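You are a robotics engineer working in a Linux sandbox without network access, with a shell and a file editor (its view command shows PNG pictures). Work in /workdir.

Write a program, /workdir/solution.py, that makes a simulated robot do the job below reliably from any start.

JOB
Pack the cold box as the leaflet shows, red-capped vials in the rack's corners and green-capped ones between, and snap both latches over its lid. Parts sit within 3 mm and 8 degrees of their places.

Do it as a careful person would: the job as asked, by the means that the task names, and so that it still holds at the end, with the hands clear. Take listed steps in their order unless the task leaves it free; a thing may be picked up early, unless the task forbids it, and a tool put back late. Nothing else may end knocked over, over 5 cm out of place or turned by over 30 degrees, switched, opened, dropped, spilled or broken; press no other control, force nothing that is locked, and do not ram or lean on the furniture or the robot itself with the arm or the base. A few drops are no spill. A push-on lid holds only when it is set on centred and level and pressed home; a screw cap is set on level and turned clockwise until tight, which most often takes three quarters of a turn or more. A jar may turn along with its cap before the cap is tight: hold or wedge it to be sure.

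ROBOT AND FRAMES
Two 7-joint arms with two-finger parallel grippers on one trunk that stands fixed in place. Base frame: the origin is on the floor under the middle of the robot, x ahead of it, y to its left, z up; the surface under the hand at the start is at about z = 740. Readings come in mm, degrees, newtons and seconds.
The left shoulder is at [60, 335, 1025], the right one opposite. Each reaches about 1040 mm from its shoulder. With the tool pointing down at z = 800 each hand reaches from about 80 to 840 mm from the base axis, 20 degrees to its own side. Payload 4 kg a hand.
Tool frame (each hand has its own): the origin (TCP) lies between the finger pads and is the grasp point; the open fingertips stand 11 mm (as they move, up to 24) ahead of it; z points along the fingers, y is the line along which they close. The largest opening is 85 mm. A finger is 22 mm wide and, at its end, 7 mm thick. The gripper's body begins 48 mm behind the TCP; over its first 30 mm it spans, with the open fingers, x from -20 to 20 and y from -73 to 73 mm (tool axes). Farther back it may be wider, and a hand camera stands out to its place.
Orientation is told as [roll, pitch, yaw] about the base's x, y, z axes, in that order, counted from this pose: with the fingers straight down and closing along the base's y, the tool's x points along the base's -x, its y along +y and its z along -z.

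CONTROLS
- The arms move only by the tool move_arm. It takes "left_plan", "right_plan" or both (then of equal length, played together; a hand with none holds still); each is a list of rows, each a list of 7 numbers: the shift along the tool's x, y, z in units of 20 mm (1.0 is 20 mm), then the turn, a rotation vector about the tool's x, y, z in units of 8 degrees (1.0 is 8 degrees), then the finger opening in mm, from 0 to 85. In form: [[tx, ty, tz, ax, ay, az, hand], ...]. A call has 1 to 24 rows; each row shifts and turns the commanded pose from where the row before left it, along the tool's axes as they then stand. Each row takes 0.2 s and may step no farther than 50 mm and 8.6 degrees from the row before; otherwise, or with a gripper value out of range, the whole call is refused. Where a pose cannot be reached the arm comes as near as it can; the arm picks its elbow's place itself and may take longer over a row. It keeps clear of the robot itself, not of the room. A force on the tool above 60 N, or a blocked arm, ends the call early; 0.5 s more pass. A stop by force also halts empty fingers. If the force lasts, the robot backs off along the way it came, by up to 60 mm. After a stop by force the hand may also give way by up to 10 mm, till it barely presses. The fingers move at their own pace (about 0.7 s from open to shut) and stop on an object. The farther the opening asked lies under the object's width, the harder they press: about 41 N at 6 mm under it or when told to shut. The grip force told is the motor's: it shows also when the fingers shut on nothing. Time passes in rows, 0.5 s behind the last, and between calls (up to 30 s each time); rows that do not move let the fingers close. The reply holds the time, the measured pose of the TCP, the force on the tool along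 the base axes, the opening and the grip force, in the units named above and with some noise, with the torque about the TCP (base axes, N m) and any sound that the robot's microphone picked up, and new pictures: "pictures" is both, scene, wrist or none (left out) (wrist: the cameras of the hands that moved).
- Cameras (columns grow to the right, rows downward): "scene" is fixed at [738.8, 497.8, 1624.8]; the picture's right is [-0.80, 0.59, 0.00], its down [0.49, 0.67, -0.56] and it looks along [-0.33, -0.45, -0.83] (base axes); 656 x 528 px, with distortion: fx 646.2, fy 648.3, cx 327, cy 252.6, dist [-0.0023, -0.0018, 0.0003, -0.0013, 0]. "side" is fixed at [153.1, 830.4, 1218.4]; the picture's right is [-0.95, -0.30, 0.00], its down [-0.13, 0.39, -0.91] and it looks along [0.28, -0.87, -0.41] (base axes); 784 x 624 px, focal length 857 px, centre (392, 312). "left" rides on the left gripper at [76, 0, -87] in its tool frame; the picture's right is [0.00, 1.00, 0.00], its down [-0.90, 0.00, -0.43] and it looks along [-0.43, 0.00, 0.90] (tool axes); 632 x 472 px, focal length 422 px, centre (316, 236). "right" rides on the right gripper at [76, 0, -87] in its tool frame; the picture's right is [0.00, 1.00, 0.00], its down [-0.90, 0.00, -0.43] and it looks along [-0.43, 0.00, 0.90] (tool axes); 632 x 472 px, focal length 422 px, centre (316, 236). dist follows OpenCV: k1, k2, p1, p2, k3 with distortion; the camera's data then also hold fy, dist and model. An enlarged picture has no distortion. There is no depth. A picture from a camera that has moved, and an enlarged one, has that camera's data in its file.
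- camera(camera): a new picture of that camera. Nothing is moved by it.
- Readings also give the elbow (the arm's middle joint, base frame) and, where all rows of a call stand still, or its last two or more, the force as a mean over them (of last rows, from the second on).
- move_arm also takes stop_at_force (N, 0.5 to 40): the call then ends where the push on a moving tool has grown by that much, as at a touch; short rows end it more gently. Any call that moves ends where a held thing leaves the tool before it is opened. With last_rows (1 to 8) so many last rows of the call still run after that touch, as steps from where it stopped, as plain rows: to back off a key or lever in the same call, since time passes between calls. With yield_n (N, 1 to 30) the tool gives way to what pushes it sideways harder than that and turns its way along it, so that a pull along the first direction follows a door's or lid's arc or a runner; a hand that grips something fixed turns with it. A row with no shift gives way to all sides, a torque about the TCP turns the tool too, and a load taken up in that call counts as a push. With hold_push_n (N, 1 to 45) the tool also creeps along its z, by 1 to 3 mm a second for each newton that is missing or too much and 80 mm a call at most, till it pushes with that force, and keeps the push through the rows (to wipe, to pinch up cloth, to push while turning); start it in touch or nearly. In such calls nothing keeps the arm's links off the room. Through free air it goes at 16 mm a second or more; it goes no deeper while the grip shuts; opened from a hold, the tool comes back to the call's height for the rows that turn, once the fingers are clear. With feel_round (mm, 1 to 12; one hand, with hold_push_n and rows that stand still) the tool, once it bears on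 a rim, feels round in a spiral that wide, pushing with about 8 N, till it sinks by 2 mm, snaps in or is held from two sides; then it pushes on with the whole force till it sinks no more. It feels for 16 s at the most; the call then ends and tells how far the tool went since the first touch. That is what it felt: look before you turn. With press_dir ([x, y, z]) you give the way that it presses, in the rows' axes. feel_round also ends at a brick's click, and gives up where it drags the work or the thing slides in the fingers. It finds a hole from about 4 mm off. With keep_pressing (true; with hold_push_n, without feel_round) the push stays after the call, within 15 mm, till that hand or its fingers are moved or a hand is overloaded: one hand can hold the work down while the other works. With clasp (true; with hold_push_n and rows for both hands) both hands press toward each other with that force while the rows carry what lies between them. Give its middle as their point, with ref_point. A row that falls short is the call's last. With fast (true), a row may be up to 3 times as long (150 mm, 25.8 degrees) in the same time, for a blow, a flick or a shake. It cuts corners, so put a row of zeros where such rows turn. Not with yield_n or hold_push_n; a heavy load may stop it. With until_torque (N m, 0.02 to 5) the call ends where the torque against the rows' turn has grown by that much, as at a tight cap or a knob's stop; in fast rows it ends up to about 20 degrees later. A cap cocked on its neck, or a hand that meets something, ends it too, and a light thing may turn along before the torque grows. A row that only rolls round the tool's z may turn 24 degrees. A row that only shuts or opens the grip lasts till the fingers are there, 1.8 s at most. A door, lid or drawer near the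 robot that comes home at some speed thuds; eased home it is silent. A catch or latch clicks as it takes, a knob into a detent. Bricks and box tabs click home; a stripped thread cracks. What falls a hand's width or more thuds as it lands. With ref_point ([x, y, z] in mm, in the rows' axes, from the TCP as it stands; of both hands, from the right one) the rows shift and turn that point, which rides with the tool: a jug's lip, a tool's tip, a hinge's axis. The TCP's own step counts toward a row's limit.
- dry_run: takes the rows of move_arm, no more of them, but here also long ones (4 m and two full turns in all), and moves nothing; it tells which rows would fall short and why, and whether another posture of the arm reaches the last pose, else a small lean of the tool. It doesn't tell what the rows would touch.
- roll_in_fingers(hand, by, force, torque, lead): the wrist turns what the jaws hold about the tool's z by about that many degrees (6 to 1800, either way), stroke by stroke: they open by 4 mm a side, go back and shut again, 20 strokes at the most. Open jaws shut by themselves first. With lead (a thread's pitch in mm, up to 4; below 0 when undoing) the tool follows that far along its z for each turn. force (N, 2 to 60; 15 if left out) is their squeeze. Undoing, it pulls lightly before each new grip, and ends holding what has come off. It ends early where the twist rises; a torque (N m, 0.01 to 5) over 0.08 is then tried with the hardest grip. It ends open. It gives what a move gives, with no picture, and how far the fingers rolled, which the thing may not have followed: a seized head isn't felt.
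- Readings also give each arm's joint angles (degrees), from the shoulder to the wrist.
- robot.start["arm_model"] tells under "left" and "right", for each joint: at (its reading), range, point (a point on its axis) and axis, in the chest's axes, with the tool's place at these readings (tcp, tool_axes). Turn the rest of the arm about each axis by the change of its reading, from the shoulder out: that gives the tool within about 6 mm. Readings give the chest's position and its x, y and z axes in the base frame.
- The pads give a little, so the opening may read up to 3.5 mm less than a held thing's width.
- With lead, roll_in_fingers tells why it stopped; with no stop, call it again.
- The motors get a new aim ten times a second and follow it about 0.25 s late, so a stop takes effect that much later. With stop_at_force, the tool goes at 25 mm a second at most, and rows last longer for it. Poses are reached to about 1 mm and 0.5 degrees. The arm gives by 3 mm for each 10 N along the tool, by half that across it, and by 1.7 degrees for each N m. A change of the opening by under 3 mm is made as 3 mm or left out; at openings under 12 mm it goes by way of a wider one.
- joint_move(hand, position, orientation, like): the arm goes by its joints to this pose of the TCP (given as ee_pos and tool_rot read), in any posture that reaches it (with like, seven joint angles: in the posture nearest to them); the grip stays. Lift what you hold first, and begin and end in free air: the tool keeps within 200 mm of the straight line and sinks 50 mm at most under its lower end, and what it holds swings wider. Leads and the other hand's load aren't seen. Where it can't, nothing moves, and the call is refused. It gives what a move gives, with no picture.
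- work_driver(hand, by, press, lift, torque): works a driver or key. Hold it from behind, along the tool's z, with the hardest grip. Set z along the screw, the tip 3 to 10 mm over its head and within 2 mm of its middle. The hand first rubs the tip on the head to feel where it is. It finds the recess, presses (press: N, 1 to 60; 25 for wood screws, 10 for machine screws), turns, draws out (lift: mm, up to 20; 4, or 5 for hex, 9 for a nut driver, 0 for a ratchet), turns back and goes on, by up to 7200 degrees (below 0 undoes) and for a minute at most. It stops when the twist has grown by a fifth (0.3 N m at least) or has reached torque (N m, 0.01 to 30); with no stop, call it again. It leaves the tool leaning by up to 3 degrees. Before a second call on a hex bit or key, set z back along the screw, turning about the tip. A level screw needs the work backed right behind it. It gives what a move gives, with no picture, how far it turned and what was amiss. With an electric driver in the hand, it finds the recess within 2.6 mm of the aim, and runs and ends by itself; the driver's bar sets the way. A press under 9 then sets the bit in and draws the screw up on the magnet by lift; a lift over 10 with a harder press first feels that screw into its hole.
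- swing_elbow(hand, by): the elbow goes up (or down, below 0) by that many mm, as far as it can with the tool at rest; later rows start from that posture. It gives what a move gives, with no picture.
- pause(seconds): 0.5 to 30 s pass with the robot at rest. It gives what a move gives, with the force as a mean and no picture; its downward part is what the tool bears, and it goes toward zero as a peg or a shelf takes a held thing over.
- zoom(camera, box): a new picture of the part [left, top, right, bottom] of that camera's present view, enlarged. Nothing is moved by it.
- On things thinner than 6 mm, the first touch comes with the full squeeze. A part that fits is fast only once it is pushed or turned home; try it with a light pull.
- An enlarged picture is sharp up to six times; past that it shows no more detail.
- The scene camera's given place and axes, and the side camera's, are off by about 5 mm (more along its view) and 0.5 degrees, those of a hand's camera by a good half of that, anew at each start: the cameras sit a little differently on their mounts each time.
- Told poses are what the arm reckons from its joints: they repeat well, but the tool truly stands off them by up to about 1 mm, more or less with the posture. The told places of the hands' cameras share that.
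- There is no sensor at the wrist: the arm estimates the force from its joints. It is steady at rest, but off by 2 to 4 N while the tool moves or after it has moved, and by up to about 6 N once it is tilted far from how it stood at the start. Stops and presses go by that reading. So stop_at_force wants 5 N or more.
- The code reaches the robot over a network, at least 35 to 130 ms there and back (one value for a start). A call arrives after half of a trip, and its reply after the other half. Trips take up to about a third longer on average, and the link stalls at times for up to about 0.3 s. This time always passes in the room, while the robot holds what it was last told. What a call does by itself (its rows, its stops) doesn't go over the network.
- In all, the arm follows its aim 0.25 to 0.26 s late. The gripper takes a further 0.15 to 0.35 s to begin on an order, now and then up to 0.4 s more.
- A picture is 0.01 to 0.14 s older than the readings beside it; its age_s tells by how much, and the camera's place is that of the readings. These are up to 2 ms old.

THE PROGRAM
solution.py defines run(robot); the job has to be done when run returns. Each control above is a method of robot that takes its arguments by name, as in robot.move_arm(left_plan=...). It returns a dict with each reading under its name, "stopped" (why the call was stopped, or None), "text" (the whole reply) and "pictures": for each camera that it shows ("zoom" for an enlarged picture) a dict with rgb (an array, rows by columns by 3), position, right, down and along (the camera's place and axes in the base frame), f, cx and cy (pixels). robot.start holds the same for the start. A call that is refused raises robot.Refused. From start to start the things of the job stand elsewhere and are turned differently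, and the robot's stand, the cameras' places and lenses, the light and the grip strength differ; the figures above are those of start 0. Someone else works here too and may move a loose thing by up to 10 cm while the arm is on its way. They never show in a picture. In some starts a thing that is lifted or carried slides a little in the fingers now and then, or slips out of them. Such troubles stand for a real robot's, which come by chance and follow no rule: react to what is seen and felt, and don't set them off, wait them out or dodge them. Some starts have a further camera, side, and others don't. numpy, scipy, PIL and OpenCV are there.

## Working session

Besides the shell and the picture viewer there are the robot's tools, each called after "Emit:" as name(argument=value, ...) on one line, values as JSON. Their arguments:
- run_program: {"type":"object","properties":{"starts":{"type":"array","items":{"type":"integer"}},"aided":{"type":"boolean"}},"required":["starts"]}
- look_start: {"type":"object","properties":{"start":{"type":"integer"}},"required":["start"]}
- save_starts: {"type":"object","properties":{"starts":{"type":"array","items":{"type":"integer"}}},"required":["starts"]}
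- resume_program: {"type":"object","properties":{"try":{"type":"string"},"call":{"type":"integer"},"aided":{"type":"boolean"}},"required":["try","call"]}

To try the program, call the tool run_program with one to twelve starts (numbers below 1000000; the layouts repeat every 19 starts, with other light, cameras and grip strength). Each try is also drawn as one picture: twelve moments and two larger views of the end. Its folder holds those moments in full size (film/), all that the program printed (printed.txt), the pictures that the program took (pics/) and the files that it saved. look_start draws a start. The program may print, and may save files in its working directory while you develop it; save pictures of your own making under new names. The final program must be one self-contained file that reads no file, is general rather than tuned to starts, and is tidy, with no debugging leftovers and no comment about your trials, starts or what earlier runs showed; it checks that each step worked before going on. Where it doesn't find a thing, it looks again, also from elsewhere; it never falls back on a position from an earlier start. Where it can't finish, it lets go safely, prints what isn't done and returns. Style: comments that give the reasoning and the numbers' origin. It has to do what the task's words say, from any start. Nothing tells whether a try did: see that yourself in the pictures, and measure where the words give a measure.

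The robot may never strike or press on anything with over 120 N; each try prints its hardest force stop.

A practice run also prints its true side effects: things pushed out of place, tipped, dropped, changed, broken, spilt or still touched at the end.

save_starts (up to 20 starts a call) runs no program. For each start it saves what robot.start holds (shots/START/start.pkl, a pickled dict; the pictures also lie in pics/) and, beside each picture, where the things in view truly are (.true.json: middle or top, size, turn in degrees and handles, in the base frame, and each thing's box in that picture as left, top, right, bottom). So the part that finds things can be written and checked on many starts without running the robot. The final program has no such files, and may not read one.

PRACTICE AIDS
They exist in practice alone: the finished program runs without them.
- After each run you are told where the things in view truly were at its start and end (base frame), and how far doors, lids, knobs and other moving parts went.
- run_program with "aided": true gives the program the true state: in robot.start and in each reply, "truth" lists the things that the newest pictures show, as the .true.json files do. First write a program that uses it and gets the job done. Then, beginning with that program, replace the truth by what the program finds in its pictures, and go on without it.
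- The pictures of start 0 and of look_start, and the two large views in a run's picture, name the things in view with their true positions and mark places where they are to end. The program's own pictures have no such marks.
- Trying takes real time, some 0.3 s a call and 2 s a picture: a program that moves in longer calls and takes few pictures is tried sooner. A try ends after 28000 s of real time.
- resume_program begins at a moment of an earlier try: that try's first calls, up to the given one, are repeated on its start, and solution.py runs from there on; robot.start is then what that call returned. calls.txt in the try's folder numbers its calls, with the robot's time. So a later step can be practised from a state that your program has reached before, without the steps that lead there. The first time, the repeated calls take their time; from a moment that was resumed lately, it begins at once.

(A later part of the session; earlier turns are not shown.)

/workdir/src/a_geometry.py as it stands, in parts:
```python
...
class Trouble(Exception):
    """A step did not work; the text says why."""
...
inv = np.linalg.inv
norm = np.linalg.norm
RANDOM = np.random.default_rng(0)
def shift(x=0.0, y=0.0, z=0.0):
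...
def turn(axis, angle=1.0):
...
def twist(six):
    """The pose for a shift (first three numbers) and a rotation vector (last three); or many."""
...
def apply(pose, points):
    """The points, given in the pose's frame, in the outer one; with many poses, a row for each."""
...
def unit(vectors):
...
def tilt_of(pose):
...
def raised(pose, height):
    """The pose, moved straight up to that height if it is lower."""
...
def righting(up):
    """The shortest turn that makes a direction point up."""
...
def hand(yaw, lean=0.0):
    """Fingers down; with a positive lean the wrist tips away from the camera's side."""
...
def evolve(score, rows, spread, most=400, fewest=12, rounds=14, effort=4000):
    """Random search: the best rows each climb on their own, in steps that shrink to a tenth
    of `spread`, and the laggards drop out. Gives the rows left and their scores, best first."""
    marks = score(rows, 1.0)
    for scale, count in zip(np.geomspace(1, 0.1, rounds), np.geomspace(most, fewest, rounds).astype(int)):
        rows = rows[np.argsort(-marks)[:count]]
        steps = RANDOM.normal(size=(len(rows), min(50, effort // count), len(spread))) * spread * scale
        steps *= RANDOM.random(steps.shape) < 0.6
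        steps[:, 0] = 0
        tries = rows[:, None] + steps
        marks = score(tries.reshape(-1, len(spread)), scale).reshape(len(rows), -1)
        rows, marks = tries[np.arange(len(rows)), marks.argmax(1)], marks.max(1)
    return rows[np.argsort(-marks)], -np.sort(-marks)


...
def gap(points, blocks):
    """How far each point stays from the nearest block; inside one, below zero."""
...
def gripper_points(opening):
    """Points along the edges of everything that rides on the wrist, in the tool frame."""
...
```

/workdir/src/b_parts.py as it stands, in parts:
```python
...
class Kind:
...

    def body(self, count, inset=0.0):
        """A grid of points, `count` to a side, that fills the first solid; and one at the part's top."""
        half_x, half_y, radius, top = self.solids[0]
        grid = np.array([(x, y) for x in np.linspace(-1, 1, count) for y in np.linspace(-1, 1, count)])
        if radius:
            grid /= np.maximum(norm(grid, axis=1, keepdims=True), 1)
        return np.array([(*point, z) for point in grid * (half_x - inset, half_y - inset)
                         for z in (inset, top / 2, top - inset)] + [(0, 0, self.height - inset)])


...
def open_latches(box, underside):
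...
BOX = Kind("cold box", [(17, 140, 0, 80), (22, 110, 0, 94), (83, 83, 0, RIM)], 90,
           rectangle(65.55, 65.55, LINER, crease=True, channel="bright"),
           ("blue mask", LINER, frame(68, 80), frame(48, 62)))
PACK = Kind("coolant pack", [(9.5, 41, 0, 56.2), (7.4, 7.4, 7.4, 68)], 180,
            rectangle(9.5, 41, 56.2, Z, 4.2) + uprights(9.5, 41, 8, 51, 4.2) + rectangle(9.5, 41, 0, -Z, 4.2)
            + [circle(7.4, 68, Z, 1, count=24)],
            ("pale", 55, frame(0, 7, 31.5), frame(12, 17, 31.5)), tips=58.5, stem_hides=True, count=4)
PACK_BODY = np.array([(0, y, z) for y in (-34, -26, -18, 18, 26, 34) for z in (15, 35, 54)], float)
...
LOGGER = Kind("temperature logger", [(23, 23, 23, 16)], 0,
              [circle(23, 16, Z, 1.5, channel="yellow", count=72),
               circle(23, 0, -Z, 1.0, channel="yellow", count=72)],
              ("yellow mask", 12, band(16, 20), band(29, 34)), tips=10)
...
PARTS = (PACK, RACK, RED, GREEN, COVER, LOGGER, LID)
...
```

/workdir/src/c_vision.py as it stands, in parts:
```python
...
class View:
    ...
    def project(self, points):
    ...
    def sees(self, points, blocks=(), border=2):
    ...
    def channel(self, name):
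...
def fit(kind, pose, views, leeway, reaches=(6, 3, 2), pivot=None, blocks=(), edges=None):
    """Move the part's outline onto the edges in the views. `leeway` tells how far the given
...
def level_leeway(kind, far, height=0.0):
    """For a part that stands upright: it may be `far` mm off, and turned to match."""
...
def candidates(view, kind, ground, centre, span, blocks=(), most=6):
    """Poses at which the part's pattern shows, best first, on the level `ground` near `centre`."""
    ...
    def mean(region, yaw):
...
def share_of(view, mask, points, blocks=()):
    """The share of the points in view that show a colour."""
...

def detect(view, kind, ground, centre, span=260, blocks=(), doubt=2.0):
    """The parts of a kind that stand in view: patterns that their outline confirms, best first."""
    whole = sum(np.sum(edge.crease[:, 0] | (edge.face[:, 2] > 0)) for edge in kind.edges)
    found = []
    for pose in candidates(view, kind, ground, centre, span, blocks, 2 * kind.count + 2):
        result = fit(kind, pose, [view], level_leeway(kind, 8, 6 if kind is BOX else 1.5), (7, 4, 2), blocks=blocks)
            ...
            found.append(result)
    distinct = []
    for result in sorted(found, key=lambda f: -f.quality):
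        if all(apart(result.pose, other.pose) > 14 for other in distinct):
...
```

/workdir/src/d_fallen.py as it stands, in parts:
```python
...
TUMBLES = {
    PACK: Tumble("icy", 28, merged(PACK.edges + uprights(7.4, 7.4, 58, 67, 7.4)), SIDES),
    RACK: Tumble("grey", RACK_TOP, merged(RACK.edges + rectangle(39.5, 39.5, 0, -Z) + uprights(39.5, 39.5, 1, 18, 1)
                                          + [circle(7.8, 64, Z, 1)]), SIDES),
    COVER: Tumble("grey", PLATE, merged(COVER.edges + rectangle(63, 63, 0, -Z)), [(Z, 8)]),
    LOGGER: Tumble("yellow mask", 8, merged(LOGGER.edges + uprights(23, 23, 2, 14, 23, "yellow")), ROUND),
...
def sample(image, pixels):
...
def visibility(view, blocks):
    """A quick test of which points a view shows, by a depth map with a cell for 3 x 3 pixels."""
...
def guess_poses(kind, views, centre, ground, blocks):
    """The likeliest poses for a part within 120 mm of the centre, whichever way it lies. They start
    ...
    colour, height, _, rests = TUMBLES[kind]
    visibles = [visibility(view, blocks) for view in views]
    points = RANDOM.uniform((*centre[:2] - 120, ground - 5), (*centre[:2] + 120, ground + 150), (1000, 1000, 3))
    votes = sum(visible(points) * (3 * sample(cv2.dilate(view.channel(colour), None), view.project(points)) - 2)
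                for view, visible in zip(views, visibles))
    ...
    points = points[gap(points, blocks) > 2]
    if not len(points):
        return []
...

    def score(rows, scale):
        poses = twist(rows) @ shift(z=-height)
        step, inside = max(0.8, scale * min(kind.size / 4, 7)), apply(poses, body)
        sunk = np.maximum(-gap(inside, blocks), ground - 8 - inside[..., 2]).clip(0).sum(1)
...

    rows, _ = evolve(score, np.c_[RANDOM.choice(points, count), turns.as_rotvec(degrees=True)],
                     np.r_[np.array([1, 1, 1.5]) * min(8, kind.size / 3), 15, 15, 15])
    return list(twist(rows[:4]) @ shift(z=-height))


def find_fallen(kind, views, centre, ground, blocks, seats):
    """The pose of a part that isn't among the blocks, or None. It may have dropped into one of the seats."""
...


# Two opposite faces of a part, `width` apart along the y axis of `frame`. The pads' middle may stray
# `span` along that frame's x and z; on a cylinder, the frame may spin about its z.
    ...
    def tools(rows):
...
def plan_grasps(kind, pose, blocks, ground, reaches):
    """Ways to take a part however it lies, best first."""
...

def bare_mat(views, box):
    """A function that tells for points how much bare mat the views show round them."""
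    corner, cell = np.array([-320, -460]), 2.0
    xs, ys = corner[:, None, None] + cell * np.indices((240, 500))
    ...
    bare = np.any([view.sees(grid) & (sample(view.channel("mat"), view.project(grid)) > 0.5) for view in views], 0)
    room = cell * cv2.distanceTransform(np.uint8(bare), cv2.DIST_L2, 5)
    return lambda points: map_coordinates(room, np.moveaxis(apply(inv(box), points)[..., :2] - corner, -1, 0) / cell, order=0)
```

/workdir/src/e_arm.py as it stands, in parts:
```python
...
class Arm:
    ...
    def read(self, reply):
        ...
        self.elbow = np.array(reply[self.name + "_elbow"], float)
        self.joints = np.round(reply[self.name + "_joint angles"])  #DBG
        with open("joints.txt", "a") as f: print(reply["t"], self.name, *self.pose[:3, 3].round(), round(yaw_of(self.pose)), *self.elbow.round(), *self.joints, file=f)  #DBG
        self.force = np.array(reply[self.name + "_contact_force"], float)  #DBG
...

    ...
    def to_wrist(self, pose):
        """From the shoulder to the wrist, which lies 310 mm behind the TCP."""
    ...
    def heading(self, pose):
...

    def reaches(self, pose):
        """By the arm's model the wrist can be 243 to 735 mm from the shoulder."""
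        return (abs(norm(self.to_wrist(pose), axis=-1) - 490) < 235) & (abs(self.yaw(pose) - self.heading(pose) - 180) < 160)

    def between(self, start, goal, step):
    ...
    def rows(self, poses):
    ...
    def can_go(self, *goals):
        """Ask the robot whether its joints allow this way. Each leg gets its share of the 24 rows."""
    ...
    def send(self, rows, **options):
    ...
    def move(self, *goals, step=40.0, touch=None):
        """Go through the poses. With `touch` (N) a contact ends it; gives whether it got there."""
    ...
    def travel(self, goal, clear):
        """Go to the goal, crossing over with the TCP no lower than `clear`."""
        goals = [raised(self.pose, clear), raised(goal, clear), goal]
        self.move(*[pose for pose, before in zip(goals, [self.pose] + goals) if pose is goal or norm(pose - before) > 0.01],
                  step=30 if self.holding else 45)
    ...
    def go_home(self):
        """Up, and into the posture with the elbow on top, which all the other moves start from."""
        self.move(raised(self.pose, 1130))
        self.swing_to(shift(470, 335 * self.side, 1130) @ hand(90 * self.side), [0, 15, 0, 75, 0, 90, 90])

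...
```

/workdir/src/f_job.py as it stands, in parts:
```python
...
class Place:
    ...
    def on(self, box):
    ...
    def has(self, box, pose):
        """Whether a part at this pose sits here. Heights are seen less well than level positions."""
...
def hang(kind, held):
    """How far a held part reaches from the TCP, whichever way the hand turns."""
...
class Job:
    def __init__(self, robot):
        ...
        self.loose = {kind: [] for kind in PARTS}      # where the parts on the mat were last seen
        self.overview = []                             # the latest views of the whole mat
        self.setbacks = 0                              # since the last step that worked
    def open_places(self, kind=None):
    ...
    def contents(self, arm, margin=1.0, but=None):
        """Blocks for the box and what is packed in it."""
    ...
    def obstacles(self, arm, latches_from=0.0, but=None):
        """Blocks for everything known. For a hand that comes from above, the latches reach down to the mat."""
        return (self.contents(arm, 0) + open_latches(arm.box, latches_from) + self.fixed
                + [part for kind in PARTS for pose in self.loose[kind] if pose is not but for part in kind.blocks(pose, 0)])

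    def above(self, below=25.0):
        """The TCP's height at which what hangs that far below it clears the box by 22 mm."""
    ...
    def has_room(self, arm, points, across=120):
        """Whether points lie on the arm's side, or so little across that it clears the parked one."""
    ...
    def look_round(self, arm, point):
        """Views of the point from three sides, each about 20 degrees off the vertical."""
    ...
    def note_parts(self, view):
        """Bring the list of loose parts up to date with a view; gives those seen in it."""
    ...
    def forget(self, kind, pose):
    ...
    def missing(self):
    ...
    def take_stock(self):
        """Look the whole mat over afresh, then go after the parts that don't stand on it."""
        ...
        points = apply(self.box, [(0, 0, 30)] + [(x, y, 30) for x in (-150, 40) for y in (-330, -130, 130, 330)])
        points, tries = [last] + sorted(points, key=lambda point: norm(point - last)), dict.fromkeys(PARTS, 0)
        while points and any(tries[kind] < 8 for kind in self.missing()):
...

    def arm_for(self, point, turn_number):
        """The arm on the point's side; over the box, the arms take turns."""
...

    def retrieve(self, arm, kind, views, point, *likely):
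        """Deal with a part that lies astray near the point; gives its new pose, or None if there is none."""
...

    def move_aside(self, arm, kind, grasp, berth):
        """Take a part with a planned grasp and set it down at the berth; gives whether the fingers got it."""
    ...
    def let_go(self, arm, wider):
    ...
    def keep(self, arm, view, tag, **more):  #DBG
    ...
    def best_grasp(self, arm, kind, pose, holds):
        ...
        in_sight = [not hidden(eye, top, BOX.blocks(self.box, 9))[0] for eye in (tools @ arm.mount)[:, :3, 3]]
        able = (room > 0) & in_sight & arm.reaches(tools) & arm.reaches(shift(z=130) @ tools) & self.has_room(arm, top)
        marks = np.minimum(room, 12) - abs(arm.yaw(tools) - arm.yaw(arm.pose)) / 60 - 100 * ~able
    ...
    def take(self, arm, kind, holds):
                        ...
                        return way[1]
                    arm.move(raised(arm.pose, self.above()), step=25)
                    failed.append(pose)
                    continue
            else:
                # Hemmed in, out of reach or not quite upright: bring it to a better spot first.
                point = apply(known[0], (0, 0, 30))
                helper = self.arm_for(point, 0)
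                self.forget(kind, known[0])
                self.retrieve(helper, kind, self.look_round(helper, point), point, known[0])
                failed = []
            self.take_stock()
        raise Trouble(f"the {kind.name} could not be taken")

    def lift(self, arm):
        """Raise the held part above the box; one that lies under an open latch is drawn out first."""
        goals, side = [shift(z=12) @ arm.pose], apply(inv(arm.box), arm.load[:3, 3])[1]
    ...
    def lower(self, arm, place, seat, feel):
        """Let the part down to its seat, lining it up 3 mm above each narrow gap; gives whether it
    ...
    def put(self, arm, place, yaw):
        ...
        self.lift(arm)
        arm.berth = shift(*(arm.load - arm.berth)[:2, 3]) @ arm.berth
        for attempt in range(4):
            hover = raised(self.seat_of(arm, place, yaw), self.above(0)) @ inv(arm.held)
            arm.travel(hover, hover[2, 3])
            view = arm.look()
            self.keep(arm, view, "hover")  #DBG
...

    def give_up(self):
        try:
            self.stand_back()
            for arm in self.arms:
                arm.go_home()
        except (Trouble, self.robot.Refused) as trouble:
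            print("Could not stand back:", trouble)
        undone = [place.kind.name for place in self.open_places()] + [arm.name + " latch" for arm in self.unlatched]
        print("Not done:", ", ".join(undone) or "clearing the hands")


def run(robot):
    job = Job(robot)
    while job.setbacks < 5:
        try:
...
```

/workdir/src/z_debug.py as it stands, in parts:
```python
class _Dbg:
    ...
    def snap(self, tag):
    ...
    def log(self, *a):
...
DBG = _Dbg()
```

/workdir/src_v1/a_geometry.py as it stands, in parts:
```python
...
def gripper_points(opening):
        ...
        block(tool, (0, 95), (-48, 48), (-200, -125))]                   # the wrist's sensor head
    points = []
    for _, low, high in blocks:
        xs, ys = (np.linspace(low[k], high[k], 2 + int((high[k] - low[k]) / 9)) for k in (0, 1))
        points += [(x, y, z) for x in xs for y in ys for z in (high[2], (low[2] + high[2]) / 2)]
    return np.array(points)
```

```bash
cd /workdir; cp -r src src_v3; python3 - <<'E'
def edit(p):
    global s,path
    path=p; s=open(p).read()
def save(): open(path,'w').write(s)
def rep(a,b):
    global s
    assert s.count(a)==1,(a,s.count(a)); s=s.replace(a,b)
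def between(a,b,new):
    global s
    i=s.index(a); j=s.index(b,i); s=s[:i]+new+s[j:]

edit('src/a_geometry.py')
rep('''    marks = score(rows, 1.0)
''','''    def scores(rows, scale):
        return np.concatenate([score(rows[first:first + 500], scale) for first in range(0, len(rows), 500)])

    marks = scores(rows, 1.0)
''')
rep("marks = score(tries.reshape","marks = scores(tries.reshape")
save()

edit('src/c_vision.py')
between('def detect(','    distinct = []','''def display_shows(views, pose):
    """Above 0 if the logger's top face has the grey display in its middle, below 0 if it is plain yellow."""
    middle = apply(pose, [(x, y, LOGGER.height) for x in (-3, 0, 3) for y in (-3, 0, 3)])
    return sum(0.5 - share_of(view, "yellow mask", middle) for view in views
               if unit(view.eye - middle[4]) @ pose[:3, 2] > 0.2 and view.sees(middle).all())


def detect(view, kind, ground, centre, span=260, blocks=(), doubt=2.0):
    """The parts of a kind that stand in view: patterns that their outline confirms, best first."""
    whole = sum(np.sum(edge.crease[:, 0] | (edge.face[:, 2] > 0)) for edge in kind.edges)
    found = []
    for pose in candidates(view, kind, ground, centre, span, blocks, 2 * kind.count + 2):
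        result = fit(kind, pose, [view], level_leeway(kind, 8, 6 if kind is BOX else 1.5), (7, 4, 2), blocks=blocks)
        if (result.quality > 0.6 and result.seen > (0.6 if kind is BOX else 0.25) * whole and result.doubt < doubt
                and (kind is not PACK or share_of(view, "icy", apply(result.pose, PACK_BODY), blocks) > 0.3)
                and (kind is not LOGGER or display_shows([view], result.pose) >= 0)):
            found.append(result)
''')
save()

edit('src/d_fallen.py')
between('    points = RANDOM.uniform((*centre[:2] - 120','    if not len(points)','''    points = []
    for _ in range(10):
        cloud = RANDOM.uniform((*centre[:2] - 120, ground - 5), (*centre[:2] + 120, ground + 150), (100, 1000, 3))
        votes = sum(visible(cloud) * (3 * sample(image, view.project(cloud)) - 2)
                    for view, visible, image in zip(views, visibles, coloured))
        points.append(cloud[votes > 1.5][:6000])
    points = np.vstack(points)
    points = points[gap(points, blocks) > 2]
''')
rep('''    visibles = [visibility(view, blocks) for view in views]
''','''    visibles = [visibility(view, blocks) for view in views]
    coloured = [cv2.dilate(view.channel(colour), None) for view in views]
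''')
rep('''
    def score(rows, scale):
        poses''','''    rows = np.c_[RANDOM.choice(points, count), turns.as_rotvec(degrees=True)]
    # Most things come to rest on the mat, so half of the rows start there.
    rows[::2, 2] += ground + 2 - apply(twist(rows[::2]) @ shift(z=-height), body)[..., 2].min(1)

    def score(rows, scale):
        poses''')
between('    rows, _ = evolve(score, np.c_','    return list(twist','''    rows, _ = evolve(score, rows, np.r_[np.array([1, 1, 1.5]) * min(8, kind.size / 3), 15, 15, 15])
''')
between('def find_fallen(','# Two opposite faces','''def find_fallen(kind, views, centre, ground, blocks, likely):
    """The pose of a part that isn't among the blocks, or None. The likely poses are tried first."""
    def fits(poses, reaches):
        found = [fit(kind, pose, views, (2, 2, 2, 4, 4, 4 if kind.period else 0), reaches, blocks=blocks,
                     edges=TUMBLES[kind].edges) for pose in poses]
        return [each for each in found if each.seen > 50 and gap(kind.middle(each.pose), blocks) > -3]

    if len(views) < 2:
        return None
    found = fits(likely, (6, 3, 2))
    if not any(each.quality > 0.8 for each in found):
        found += fits(guess_poses(kind, views, centre, ground, blocks), (3, 2))
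    DBG.log("fallen", kind.name, " ".join(f"q{f.quality:.2f}/{f.seen}/t{tilt_of(f.pose):.0f}" for f in sorted(found, key=lambda f: -f.quality * f.seen)[:4]))  #DBG
    # Grey is everywhere, so a grey part has only its outline to prove it.
    found = [each for each in found if each.quality > (0.8 if TUMBLES[kind].colour == "grey" else 0.5)]
    if not found:
        return None
    pose = max(found, key=lambda each: each.quality * each.seen).pose
    if kind is LOGGER:
        return max(pose, pose @ shift(z=kind.height) @ turn(X, 180), key=lambda way: display_shows(views, way))
    return pose


''')
between('def bare_mat(','    corner, cell','''def bare_mat(views, box, vacated):
    """A function that tells for points how much bare mat the views show round them.
    Where a part was taken from (kind: pose) there is room for it again, even if it can't be seen."""
''')
rep('''    room = cell * cv2.dist''','''    for kind, pose in vacated.items():
        bare |= norm(grid - pose[:3, 3], axis=-1) < kind.size + 14
    room = cell * cv2.dist''')
save()

edit('src/b_parts.py')
rep('''    def body(self, count''','''    def middle(self, pose):
        return apply(pose, (0, 0, self.height / 2))

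    def body(self, count''')
save()

edit('src/e_arm.py')
rep('''        self.joints = np.round(reply[self.name + "_joint angles"])  #DBG
''','''        self.joints = np.round(reply[self.name + "_joint angles"])
''')
rep('''    def reaches(self, pose):
        """By the arm's model the wrist can be 243 to 735 mm from the shoulder."""
        return (abs(norm(self.to_wrist(pose), axis=-1) - 490) < 235) & (abs(self.yaw(pose) - self.heading(pose) - 180) < 160)
''','''    def reaches(self, pose, rise=0.0, spare=0.0):
        """Whether it can be at the pose, and `rise` above it. By the arm's model the wrist can be
        243 to 735 mm from the shoulder."""
        lengths = norm([self.to_wrist(pose), self.to_wrist(pose) + rise * Z], axis=-1)
        return (abs(lengths - 490) < 235 - spare).all(0) & (abs(self.yaw(pose) - self.heading(pose) - 180) < 160)
''')
rep('''        goals = [raised(self.pose, clear), raised(goal, clear), goal]
''','''        # Close to the shoulder the first joint may swing half round, toward its stop.
        if abs(self.joints[0]) > 110:
            self.go_home()
        goals = [raised(self.pose, clear), raised(goal, clear), goal]
''')
rep('''        """Up, and into the posture with the elbow on top, which all the other moves start from."""
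        self.move(raised(self.pose, 1130))
''','''        """Up as far as it can, and into the posture with the elbow on top, which the other moves start from."""
        self.send(self.rows(self.between(self.pose, raised(self.pose, 1130), 40)))
''')
save()

edit('src/f_job.py')
rep('''        self.overview = [] ''','''        self.strays = []                               # (kind, pose) of parts that don't stand on it
        self.vacated = {}                              # where a part of each kind was last taken from
        self.overview = [] ''')
rep('''        return (self.contents(arm, 0) + open_latches(arm.box, latches_from) + self.fixed
                + [part for kind in PARTS for pose in self.loose[kind] if pose is not but for part in kind.blocks(pose, 0)])
''','''        parts = self.strays + [(kind, pose) for kind in PARTS for pose in self.loose[kind]]
        return (self.contents(arm, 0) + open_latches(arm.box, latches_from) + self.fixed
                + [part for kind, pose in parts if pose is not but for part in kind.blocks(pose, 0)])
''')
between('''        points, tries = [last]''','''    def arm_for(''','''        points, effort = [last] + sorted(points, key=lambda point: norm(point - last)), 0
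        while points and self.missing() and effort < 16:
            point = points.pop(0)
            arm = self.arm_for(point, effort)
            views = self.look_round(arm, point)
            for view in views:
                self.note_parts(view)
            strays = self.find_strays(arm, views, point)
            if strays:
                kind, pose = self.retrieve(arm, strays)
                effort += 3 if any(pose is other for _, other in strays) else 1
                points[:0] = np.r_[kind.middle(pose)[:2], point[2]], point
        self.strays = [(kind, pose) for kind, pose in self.strays if kind in self.missing()]

''')
between('''    def retrieve(''','''    def move_aside(''','''    def find_strays(self, arm, views, point):
        """The missing parts that lie near the point, the topmost first. One that has dropped
        into a place of its kind is done."""
        for view in views: self.keep(arm, view, "stray", point=point, stray=[k.name for k in self.missing()], strays=[(k.name, p) for k, p in self.strays])  #DBG
        before, found = self.strays, []
        self.strays = [(kind, pose) for kind, pose in before if norm((kind.middle(pose) - point)[:2]) > 130]
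        for kind in self.missing():
            for _ in range(len(self.open_places(kind)) - len(self.loose[kind])):
                likely = [place.on(arm.box) for place in self.open_places(kind)] + [p for k, p in before if k is kind]
                pose = find_fallen(kind, views, point, arm.box[2, 3], self.obstacles(arm, 50), likely)
                if pose is None:
                    break
                fit(kind, pose, views[-1:], np.zeros(6), (2,), edges=TUMBLES[kind].edges); DBG.snap("stray"); DBG.log("STRAY", kind.name, arm.name, apply(inv(arm.box), kind.middle(pose)), round(tilt_of(pose)))  #DBG
                seated = [place for place in self.open_places(kind) if place.has(arm.box, pose)]
                if seated:
                    seated[0].filled = True
                else:
                    found.append((kind, pose))
                    self.strays.append(found[-1])
        return sorted(found, key=lambda stray: -stray[0].middle(stray[1])[2])

    def retrieve(self, arm, strays):
        """Bring one of the strays to a free spot, upright or a step nearer to that; gives it with its new pose."""
        for kind, pose in strays:
            # Off the mat, a part lies 8 mm lower.
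            blocks, ground = self.obstacles(arm, but=pose), min(arm.box[2, 3], apply(pose, kind.body(7))[:, 2].min())
            room_at = bare_mat(self.overview, self.box, self.vacated)
            grasps = plan_grasps(kind, pose, blocks, ground,
                                 lambda tools: arm.reaches(tools, 170) & self.has_room(arm, tools[:, :3, 3], 150))
            for grasp in grasps[:8]:
                clear = self.above(hang(kind, grasp.held))
                for berth in self.berths(arm, kind, grasp, blocks, room_at)[:4]:
                    over, down = raised(grasp.tool, clear), berth @ inv(grasp.held)
                    if not arm.can_go(over, grasp.tool, over, raised(down, clear), down):
                        continue
                    if not self.move_aside(arm, kind, grasp, berth):
                        return kind, pose
                    self.strays = [stray for stray in self.strays if stray[1] is not pose]
                    self.strays += [(kind, berth)] * bool(tilt_of(berth) > 1)
                    return kind, berth
        return strays[0]

    def berths(self, arm, kind, grasp, blocks, room_at):
        """Poses on bare mat in which the part can be set down, and taken again; best first."""
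        rest = righting(grasp.up)
        body = apply(rest, kind.body(7))
        rest = shift(*-np.r_[body[:, :2].mean(0), body[:, 2].min()]) @ rest
        hands = [inv(grasp.held)]
        if tilt_of(rest) > 1:
            # It has to lie so that the next grasp can stand it up: at 45 degrees over its top end.
            yaw, top = math.degrees(math.atan2(*rest[1::-1, 2])), apply(rest, (0, 0, kind.height)) + 15 * Z
            hands += [inv(rest) @ shift(*top) @ hand(*way) for way in ((yaw, 45), (yaw + 180, -45))]
        spots = arm.box @ twist([(x, y, 0, 0, 0, 0) for x in range(-300, 100, 10) for y in range(-420, 500, 10)])
        packer = self.open_places(kind)[0].arm
        spots = spots[(room_at(spots[:, :3, 3]) > 15) & packer.reaches(spots @ hand(90 * packer.side), 200)
                      & self.has_room(arm, spots[:, :3, 3], 105) & self.has_room(packer, spots[:, :3, 3], 105)]
        poses = np.vstack([spots @ turn(Z, yaw) @ rest for yaw in range(0, 360, 30)])
        poses = poses[np.all([arm.reaches(poses @ tool, 200, 25) for tool in hands], 0)]
        room = room_at(apply(poses, kind.body(7))).min(1)
        # More than 25 mm of room is of no use; then a short way and a small turn decide.
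        marks = (np.minimum(room, 25) - norm(poses[:, :3, 3] - grasp.tool[:3, 3], axis=1) / 50
                 - abs(arm.yaw(poses @ hands[0]) - arm.yaw(grasp.tool)) / 30 + RANDOM.random(len(poses)))
        poses = poses[room > 3][np.argsort(-marks[room > 3])]
        around = np.vstack([kind.body(7), *(apply(tool, gripper_points(grasp.width + 12)) for tool in hands)])
        DBG.log("berths", len(poses), room.max(initial=0))  #DBG
        for first in range(0, len(poses), 100):
            batch = poses[first:first + 100]
            batch = batch[gap(apply(batch, around), blocks).min(1) > 8]
            if len(batch):
                return batch[::5]
        return []

''')
rep("& arm.reaches(tools) & arm.reaches(shift(z=130) @ tools) &","& arm.reaches(tools, 130) &")
between('''                    arm.move(raised(arm.pose, self.above()), step=25)
                    failed.append(pose)''','''            self.take_stock()
        raise Trouble(f"the {kind.name} could not be taken")''','''                    arm.move(raised(arm.pose, self.above()), step=25)
                    failed.append(pose)
                    continue
                failed.append(handy[0])
            else:
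                # Hemmed in, out of reach or not quite upright: bring it to a better spot first.
                point = apply(known[0], (0, 0, 30))
                helper = self.arm_for(point, 0)
                self.forget(kind, known[0])
                self.strays.append((kind, known[0]))
                strays = self.find_strays(helper, self.look_round(helper, point), point)
                if strays:
                    self.retrieve(helper, strays)
                failed = []
''')
rep('''        arm.berth = shift(*(arm.load - arm.berth)[:2, 3]) @ arm.berth
''','''        arm.berth = shift(*(arm.load - arm.berth)[:2, 3]) @ arm.berth
        # A pack leaves its holder behind, which is no place to set anything down.
        if place.kind is not PACK:
            self.vacated[place.kind] = arm.berth
''')
between('''    def give_up(self):''','''        undone = ''','''    def give_up(self):
        """Leave the hands empty and clear, and tell what is left to do."""
        def clear(arm):
            arm.go_home()
            if arm.holding:
                arm.move(shift(z=-400) @ arm.pose, step=5, touch=8)
                self.let_go(arm, 12)

        for step in (self.stand_back, lambda: clear(self.left), lambda: clear(self.right)):
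            try:
                step()
            except (Trouble, self.robot.Refused) as trouble:
                print("While standing back:", trouble)
''')
save()
E
grep -n "vacated" src/f_job.py
```

```text
88:        self.vacated = {}                              # where a part of each kind was last taken from
323:            room_at = bare_mat(self.overview, self.box, self.vacated)
563:            self.vacated[place.kind] = arm.berth
```

```bash
cd /workdir; ls; wc -l src/*.py; ls dev; cat build.py
```

```text
build.py
dev
pics
runs
shots
solution.py
src
src_v1
src_v2_partial
src_v3
start0
t1.py
t2.py
t3.py
t4.py
t5.py
  189 src/a_geometry.py
  191 src/b_parts.py
  244 src/c_vision.py
  207 src/d_fallen.py
  209 src/e_arm.py
  692 src/f_job.py
   29 src/z_debug.py
 1761 total
base.py
cal0.py
cols.py
fit_pack.py
fit_vial.py
kin.py
lib.py
m0.pkl
meas.py
mont.py
p_grasp.py
p_search.py
pics.py
scenes.py
story.sh
t_cal.py
t_grasp.py
t_kin.py
t_load.py
t_placed.py
t_prof.py
t_search.py
t_stray.py
test_box.py
test_det.py
tri.py
vis.py
x_drop.py
x_dry.py
x_feel.py
x_latch.py
x_latch2.py
x_mess.py
x_prof.py
"""build.py [final] : join src/*.py into solution.py"""
import glob,sys,re
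final='final' in sys.argv
text=''.join(open(f).read() for f in sorted(glob.glob('/workdir/src/[a-z]_*.py')) if not(final and 'debug' in f))
if final: text=''.join(l for l in text.splitlines(True) if '#DBG' not in l)
for extra in sys.argv[1:]:
    if extra.endswith('.py'): text+=open(extra).read()
compile(text,'solution.py','exec'); open('/workdir/solution.py','w').write(text)
```

```bash
cd /workdir; cat src/a_geometry.py src/b_parts.py
```

```text
"""Pack the cold box in the leaflet's order, then snap both latches over its lid.

Order: four coolant packs along the walls, the rack, red-capped vials in its corners,
green-capped ones between, the inner cover, the logger in the cover's ring, the lid.

The gaps are 0.5 to 1.3 mm a side, less than the hand cameras' mounting error. So each
arm first calibrates its camera on the box's rim, and then works from its own pictures:
a part's known outline is fitted to the edges seen, on the table, in the fingers and in
the box. Lengths are in mm and angles in degrees; poses are 4 x 4 matrices. The parts'
sizes were measured from calibrated pictures, the gripper's from its data and its profile.
"""
import math
from collections import namedtuple

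import cv2
import numpy as np
from scipy.ndimage import map_coordinates
from scipy.optimize import least_squares
from scipy.spatial.transform import Rotation


class Trouble(Exception):
    """A step did not work; the text says why."""


# ---------------------------------------------------------------- poses

X, Y, Z = np.eye(3)
FINGERS_DOWN = np.diag([-1.0, 1.0, -1.0, 1.0])
inv = np.linalg.inv
norm = np.linalg.norm
RANDOM = np.random.default_rng(0)


def shift(x=0.0, y=0.0, z=0.0):
    pose = np.eye(4)
    pose[:3, 3] = x, y, z
    return pose


def turn(axis, angle=1.0):
    pose = np.eye(4)
    pose[:3, :3] = Rotation.from_rotvec(np.multiply(axis, angle), degrees=True).as_matrix()
    return pose


def twist(six):
    """The pose for a shift (first three numbers) and a rotation vector (last three); or many."""
    six = np.asarray(six, float)
    pose = np.zeros(six.shape[:-1] + (4, 4))
    pose[..., :3, :3] = Rotation.from_rotvec(np.radians(six[..., 3:])).as_matrix()
    pose[..., :3, 3], pose[..., 3, 3] = six[..., :3], 1
    return pose


def untwist(pose):
    return np.r_[pose[:3, 3], Rotation.from_matrix(pose[:3, :3]).as_rotvec(degrees=True)]


def apply(pose, points):
    """The points, given in the pose's frame, in the outer one; with many poses, a row for each."""
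    origin = pose[:3, 3] if pose.ndim == 2 else pose[:, None, :3, 3]
    return np.asarray(points, float) @ pose[..., :3, :3].swapaxes(-1, -2) + origin


def unit(vectors):
    return vectors / np.maximum(norm(vectors, axis=-1, keepdims=True), 1e-9)


def wrap(angle, period=360.0):
    return (angle + period / 2) % period - period / 2


def yaw_of(pose):
    """Heading by the y axis, which stays level when a hand leans."""
    return np.degrees(np.arctan2(-pose[..., 0, 1], pose[..., 1, 1]))


def tilt_of(pose):
    return np.degrees(np.arccos(np.clip(pose[..., 2, 2], -1, 1)))


def raised(pose, height):
    """The pose, moved straight up to that height if it is lower."""
    return shift(z=max(0.0, height - pose[2, 3])) @ pose


def righting(up):
    """The shortest turn that makes a direction point up."""
    axis = np.cross(up, Z)
    return turn(unit(axis) if axis.any() else X, math.degrees(math.acos(up[2])))


def apart(a, b):
    """The level distance between two poses."""
    return norm(a[:2, 3] - b[:2, 3])


def hand(yaw, lean=0.0):
    """Fingers down; with a positive lean the wrist tips away from the camera's side."""
    return turn(Z, yaw) @ turn(Y, lean) @ FINGERS_DOWN


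def evolve(score, rows, spread, most=400, fewest=12, rounds=14, effort=4000):
    """Random search: the best rows each climb on their own, in steps that shrink to a tenth
    of `spread`, and the laggards drop out. Gives the rows left and their scores, best first."""
    def scores(rows, scale):
        return np.concatenate([score(rows[first:first + 500], scale) for first in range(0, len(rows), 500)])

    marks = scores(rows, 1.0)
    for scale, count in zip(np.geomspace(1, 0.1, rounds), np.geomspace(most, fewest, rounds).astype(int)):
        rows = rows[np.argsort(-marks)[:count]]
        steps = RANDOM.normal(size=(len(rows), min(50, effort // count), len(spread))) * spread * scale
        steps *= RANDOM.random(steps.shape) < 0.6
        steps[:, 0] = 0
        tries = rows[:, None] + steps
        marks = scores(tries.reshape(-1, len(spread)), scale).reshape(len(rows), -1)
        rows, marks = tries[np.arange(len(rows)), marks.argmax(1)], marks.max(1)
    return rows[np.argsort(-marks)], -np.sort(-marks)


# A cuboid in the frame `pose`, its edges along z rounded by `radius`.
Block = namedtuple("Block", "pose low high radius")


def block(pose, x, y, z, radius=0.0):
    return Block(pose, *np.array([sorted(x), sorted(y), sorted(z)], float).T, radius)


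def first_hit(eye, points, blocks):
    """Where the rays from the eye through the points first meet a block: 1 is at the point."""
    first = np.full(points.shape[:-1], np.inf)
    for pose, low, high, _ in blocks:
        start = apply(inv(pose), eye)
        way = (points - eye) @ pose[:3, :3] + 1e-9
        a, b = (low - start) / way, (high - start) / way
        enter, leave = np.minimum(a, b).max(-1), np.maximum(a, b).min(-1)
        first = np.where((enter < leave) & (leave > 0), np.minimum(first, enter), first)
    return first


def hidden(eye, points, blocks):
    return first_hit(eye, points, blocks) < 1


def gap(points, blocks):
    """How far each point stays from the nearest block; inside one, below zero."""
    least = np.full(points.shape[:-1], np.inf)
    for pose, low, high, radius in blocks:
        local = apply(shift(*-(low + high) / 2) @ inv(pose), points)
        x, y, z = (abs(local[..., k]) - half for k, half in enumerate((high - low) / 2 - (radius, radius, 0)))
        level = np.hypot(np.maximum(x, 0), np.maximum(y, 0)) + np.minimum(np.maximum(x, y), 0) - radius
        least = np.minimum(least, np.maximum(level, z))
    return least


# ---------------------------------------------------------------- the gripper's shape

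def fingertip(opening):
    """How far the tips stand ahead of the TCP: 11 mm when open, on links of 57.5 mm."""
    return math.sqrt(57.5 ** 2 - (opening / 2 - 5.7) ** 2) - 33


def finger_blocks(tool, opening, margin=0.0):
    """Pad, its backing and the knuckle of both fingers."""
    half, tip = opening / 2, fingertip(opening)
    return [block(tool, (-wide - margin, wide + margin),
                  (side * (half - margin), side * (half + thick + margin)),
                  (tip - upper, tip - lower + margin))
            for side in (-1, 1)
            for wide, thick, lower, upper in ((11, 7.5, 0, 38), (8, 14, 6, 38), (14.5, 32, 38, 60))]


def gripper_points(opening):
    """Points along the edges of everything that rides on the wrist, in the tool frame."""
    half, tip = opening / 2, fingertip(opening)
    # Each ridge is a chain of corners, mirrored in y, with so many points from one to the next.
    pad = [(11, half, tip - 38), (11, half, tip), (11, half + 7.5, tip), (11, half + 7.5, tip - 38)]
    finger = [(8, half + 14, tip - 7), (8, half + 14, tip - 36), (9, half + 33, tip - 43),
              (9, 55 + opening / 5, -48), (9, 62 + opening / 8, -70), (9, 62 + opening / 8, -88)]
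    knuckle = [(14, half + 28, tip - 43), (14, half, tip - 38), (19, 0, -48), (19, 30, -48)]
    ridges = [(np.multiply(ridge, (side, 1, 1)), 4) for ridge in (pad, finger, knuckle) for side in (-1, 1)]
    ridges += [([(11, y, tip), (-11, y, tip)], 4) for y in (half, half + 7.5)]
    ridges += [([(95, 18, -78), (-58, 18, -78)], 8),                        # camera and counterweight
               ([(20, 48, -125), (95, 48, -125), (95, 0, -200)], 3)]        # the wrist's sensor head
    ridges += [([(47 * math.cos(a), 47 * math.sin(a), z) for z in (-90, -360)], 6) for a in np.radians([20, 90, 160])]
    points = np.vstack([np.vstack([*np.linspace(ridge[:-1], ridge[1:], count, endpoint=False), ridge[-1]])
                        for ridge, count in ridges])
    return np.vstack([points, points * (1, -1, 1)])

# ---------------------------------------------------------------- the parts

# Samples, `along` apart, of an edge between two faces. A rounded edge has them on the rounding's
# axis. With `crease` it is seen whenever the first face is, otherwise only as a silhouette.
# `channel` names the picture that falls off outward across it ("any": any change of colour).
Edge = namedtuple("Edge", "points along face other radius crease channel")


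def line(start, end, face, other, radius=0.0, crease=False, channel="any"):
    start, end = np.array(start, float), np.array(end, float)
    count = int(np.clip(norm(end - start) / 3, 8, 24))
    points = np.linspace(start, end, count)
    return Edge(points, (end - start) / count, face, other, radius, crease, channel)


def circle(size, z, face=Z, radius=0.0, crease=False, channel="any", centre=(0, 0), count=36):
    angles = np.arange(count) * 2 * math.pi / count
    out = np.c_[np.cos(angles), np.sin(angles), np.zeros(count)]
    points = out * (size - radius) + (*centre, z) - face * radius
    return Edge(points, np.cross(Z, out) * angles[1] * size, face, out, radius, crease, channel)


def stripe(size, low, high, channel):
    """Both edges of a coloured band round an upright cylinder."""
    rings = circle(size, low, -Z), circle(size, high, Z)
    return [Edge(ring.points, ring.along, ring.other, ring.face, 0.0, True, channel) for ring in rings]


def rectangle(half_x, half_y, z, face=Z, radius=0.0, crease=False, channel="any"):
    inner = np.array([half_x - radius, half_y - radius, 0])
    middle = Z * z - face * radius
    return [line(middle + (out - 0.94 * np.cross(Z, out)) * inner,
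                 middle + (out + 0.94 * np.cross(Z, out)) * inner, face, out, radius, crease, channel)
            for out in (X, Y, -X, -Y)]


def uprights(half_x, half_y, low, high, radius, channel="any"):
    """The four upright edges of a block; with the radius at its full size, a cylinder's wall."""
    feet = [(sx * X * (half_x - radius) + sy * Y * (half_y - radius), sx * X, sy * Y)
            for sx in (-1, 1) for sy in (-1, 1)]
    return [line(foot + Z * low, foot + Z * high, a, b, radius, False, channel) for foot, a, b in feet]


def merged(edges):
    """The same edges, joined into one for each channel, with a row for each sample."""
    def column(group, k):
        return np.concatenate([np.broadcast_to(edge[k], (len(edge.points), 3 if k < 4 else 1)) for edge in group])

    groups = {edge.channel: [other for other in edges if other.channel == edge.channel] for edge in edges}
    return [Edge(*(column(group, k) for k in range(6)), channel) for channel, group in groups.items()]


def outline(edge, eye):
    """An edge as seen from the eye (or eyes): its points, the way outward, and which of them show."""
    ray = unit(edge.points - eye)
    first, second = (np.sum(face * ray, -1, keepdims=True) < 0 for face in (edge.face, edge.other))
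    out = unit(np.cross(edge.along, ray))
    out = np.where(edge.crease, edge.other, out * np.sign(np.sum(out * (edge.face + edge.other), -1, keepdims=True)))
    return edge.points + edge.radius * out, out, np.where(edge.crease, first, first != second)[..., 0]


class Kind:
    """A kind of part. Its frame has the origin in the middle of its underside, z up.

    solids:  upright prisms (half x, half y, corner radius, top) that together enclose it;
             the last one is what the fingers hold
    period:  the turn after which it looks the same (0: round)
    edges:   its outline; `stem_hides` if the last solid can stand in front of it
    pattern: (channel, height, on, off): seen from above at that height, the channel is high
             where on(x, y) holds and low where off(x, y) does
    tips:    how high above its underside the fingertips come when they hold it
    """

    def __init__(self, name, solids, period, edges, pattern, tips=0.0, stem_hides=False, count=1):
        self.name, self.solids, self.period, self.edges = name, solids, period, merged(edges)
        self.pattern, self.tips, self.stem_hides, self.count = pattern, tips, stem_hides, count
        self.height = max(solid[3] for solid in solids)
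        self.width = 2 * solids[-1][0]
        self.size = max(math.hypot(hx - r, hy - r) + r for hx, hy, r, _ in solids)

    def blocks(self, pose, margin=1.0):
        return [block(pose, (-hx - margin, hx + margin), (-hy - margin, hy + margin), (0, top + margin), r)
                for hx, hy, r, top in self.solids]

    def middle(self, pose):
        return apply(pose, (0, 0, self.height / 2))

    def body(self, count, inset=0.0):
        """A grid of points, `count` to a side, that fills the first solid; and one at the part's top."""
        half_x, half_y, radius, top = self.solids[0]
        grid = np.array([(x, y) for x in np.linspace(-1, 1, count) for y in np.linspace(-1, 1, count)])
        if radius:
            grid /= np.maximum(norm(grid, axis=1, keepdims=True), 1)
        return np.array([(*point, z) for point in grid * (half_x - inset, half_y - inset)
                         for z in (inset, top / 2, top - inset)] + [(0, 0, self.height - inset)])


def band(inner, outer):
    return lambda x, y: (np.hypot(x, y) >= inner) & (np.hypot(x, y) <= outer)


def frame(inner, outer, longer=0.0):
    def inside(x, y):
        reach = np.maximum(abs(x), abs(y) - longer)
        return (reach >= inner) & (reach <= outer)
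    return inside


# The box, in its own frame (x away from the robot, latches at +y and -y).
RIM = 115.0          # top of the blue shell
LINER = 113.2        # top of the white liner
FLOOR = 16.0
GUIDES = 57.0        # top of the ribs that part the packs' slots from the rack's place
POSTS = 87.0         # top of the corner posts, which carry the inner cover
SLOT = 53.5          # from the middle to a pack's slot, between rib (43) and wall (64)
# The rack, and the cover's ring.
RACK_TOP = 19.0
HOLE_FLOOR = 4.0
PITCH = 25.0
HOLES = [(i * PITCH, j * PITCH) for i in (-1, 0, 1) for j in (-1, 0, 1) if i or j]
PLATE = 4.0
RING_TOP = 12.5
PLUG = 5.0           # the lid's underside reaches this far into the box
# A latch, as (outward, up) from the middle of the box's underside. Open, it hangs 125 degrees
# from upright, and the thumb lip on its back is its lowest point, 46 degrees below the hinge.
HINGE = np.array([87.0, 88.5])
LIP = 48.5           # from the hinge to that lip


def hollow(box):
    """Blocks for the box's floor and, on each side, a wall, a corner post and a rib."""
    return [block(box, (-64, 64), (-64, 64), (0, FLOOR))] + [
        block(box @ turn(Z, yaw), *sizes) for yaw in range(0, 360, 90)
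        for sizes in (((63.5, 83), (-83, 83), (0, RIM)), ((43.5, 64), (43.5, 64), (0, POSTS)),
                      ((37, 43.5), (37, 43.5), (0, GUIDES)))]


def open_latches(box, underside):
    return [block(box, (-half, half), (side * 83, side * reach), (underside, top))
            for half, reach, _, top in BOX.solids[:2] for side in (-1, 1)]


def from_holes(x, y):
    return np.min([np.hypot(x - a, y - b) for a, b in HOLES], axis=0)


def vial(colour):
    return Kind(colour + "-capped vial", [(8, 8, 8, 30), (7.5, 7.5, 7.5, 38)], 0,
                [circle(7.5, 38, Z, 0.7, channel=colour), circle(7.5, 35.1, -Z, channel=colour)],
                (colour + " mask", 37, band(0, 6), band(10.5, 14)), tips=30, count=4)


BOX = Kind("cold box", [(17, 140, 0, 80), (22, 110, 0, 94), (83, 83, 0, RIM)], 90,
           rectangle(65.55, 65.55, LINER, crease=True, channel="bright"),
           ("blue mask", LINER, frame(68, 80), frame(48, 62)))
PACK = Kind("coolant pack", [(9.5, 41, 0, 56.2), (7.4, 7.4, 7.4, 68)], 180,
            rectangle(9.5, 41, 56.2, Z, 4.2) + uprights(9.5, 41, 8, 51, 4.2) + rectangle(9.5, 41, 0, -Z, 4.2)
            + [circle(7.4, 68, Z, 1, count=24)],
            ("pale", 55, frame(0, 7, 31.5), frame(12, 17, 31.5)), tips=58.5, stem_hides=True, count=4)
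PACK_BODY = np.array([(0, y, z) for y in (-34, -26, -18, 18, 26, 34) for z in (15, 35, 54)], float)
RACK = Kind("vial rack", [(39.5, 39.5, 0, RACK_TOP), (7.8, 7.8, 7.8, 64)], 90,
            [circle(8.55, RACK_TOP, crease=True, channel="dark", centre=hole, count=24) for hole in HOLES]
            + rectangle(39.6, 39.6, RACK_TOP, crease=True, channel="bright"),
            ("white", RACK_TOP, lambda x, y: frame(9, 37)(x, y) & (from_holes(x, y) > 10.5),
             lambda x, y: from_holes(x, y) < 7), tips=51, stem_hides=True)
RED, GREEN = vial("red"), vial("green")
# The label's band tells a vial's tilt, but shows well only in an enlarged picture.
CLOSE_UP = {kind: merged(kind.edges + stripe(8.05, 4, 7, kind.edges[0].channel)) for kind in (RED, GREEN)}
COVER = Kind("inner cover", [(63, 63, 0, PLATE), (27, 27, 27, RING_TOP)], 90,
             [circle(23.6, RING_TOP, crease=True, channel="dark", count=48),
              circle(27, RING_TOP, crease=True, channel="bright", count=48)]
             + rectangle(62.9, 62.9, PLATE, crease=True),
             ("white", RING_TOP, band(24.2, 26.4), lambda x, y: band(20, 22.6)(x, y) | band(28, 30)(x, y)),
             tips=5.5)
LOGGER = Kind("temperature logger", [(23, 23, 23, 16)], 0,
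              [circle(23, 16, Z, 1.5, channel="yellow", count=72),
               circle(23, 0, -Z, 1.0, channel="yellow", count=72)],
              ("yellow mask", 12, band(16, 20), band(29, 34)), tips=10)
LID = Kind("lid", [(83, 83, 0, 23), (19, 19, 19, 45)], 90,
           [circle(19, 45, Z, 2, channel="blue", count=48)] + rectangle(83, 83, 23, Z, 3)
           + rectangle(83, 83, PLUG, -Z, 3),
           ("blue mask", 41, band(0, 15), band(27, 45)), tips=30)
PARTS = (PACK, RACK, RED, GREEN, COVER, LOGGER, LID)


def surroundings(box):
    """The leaflet's stand, which begins 120 mm behind the box's middle and leans back, and the
    wall on the right, with 75 mm to spare."""
    return [block(box, (front, 530), (-260, 260), (0, top)) for front, top in ((130, 30), (165, 80), (200, 130), (235, 250))
            ] + [block(box, (-600, 600), (-900, -470), (0, 900))]
```

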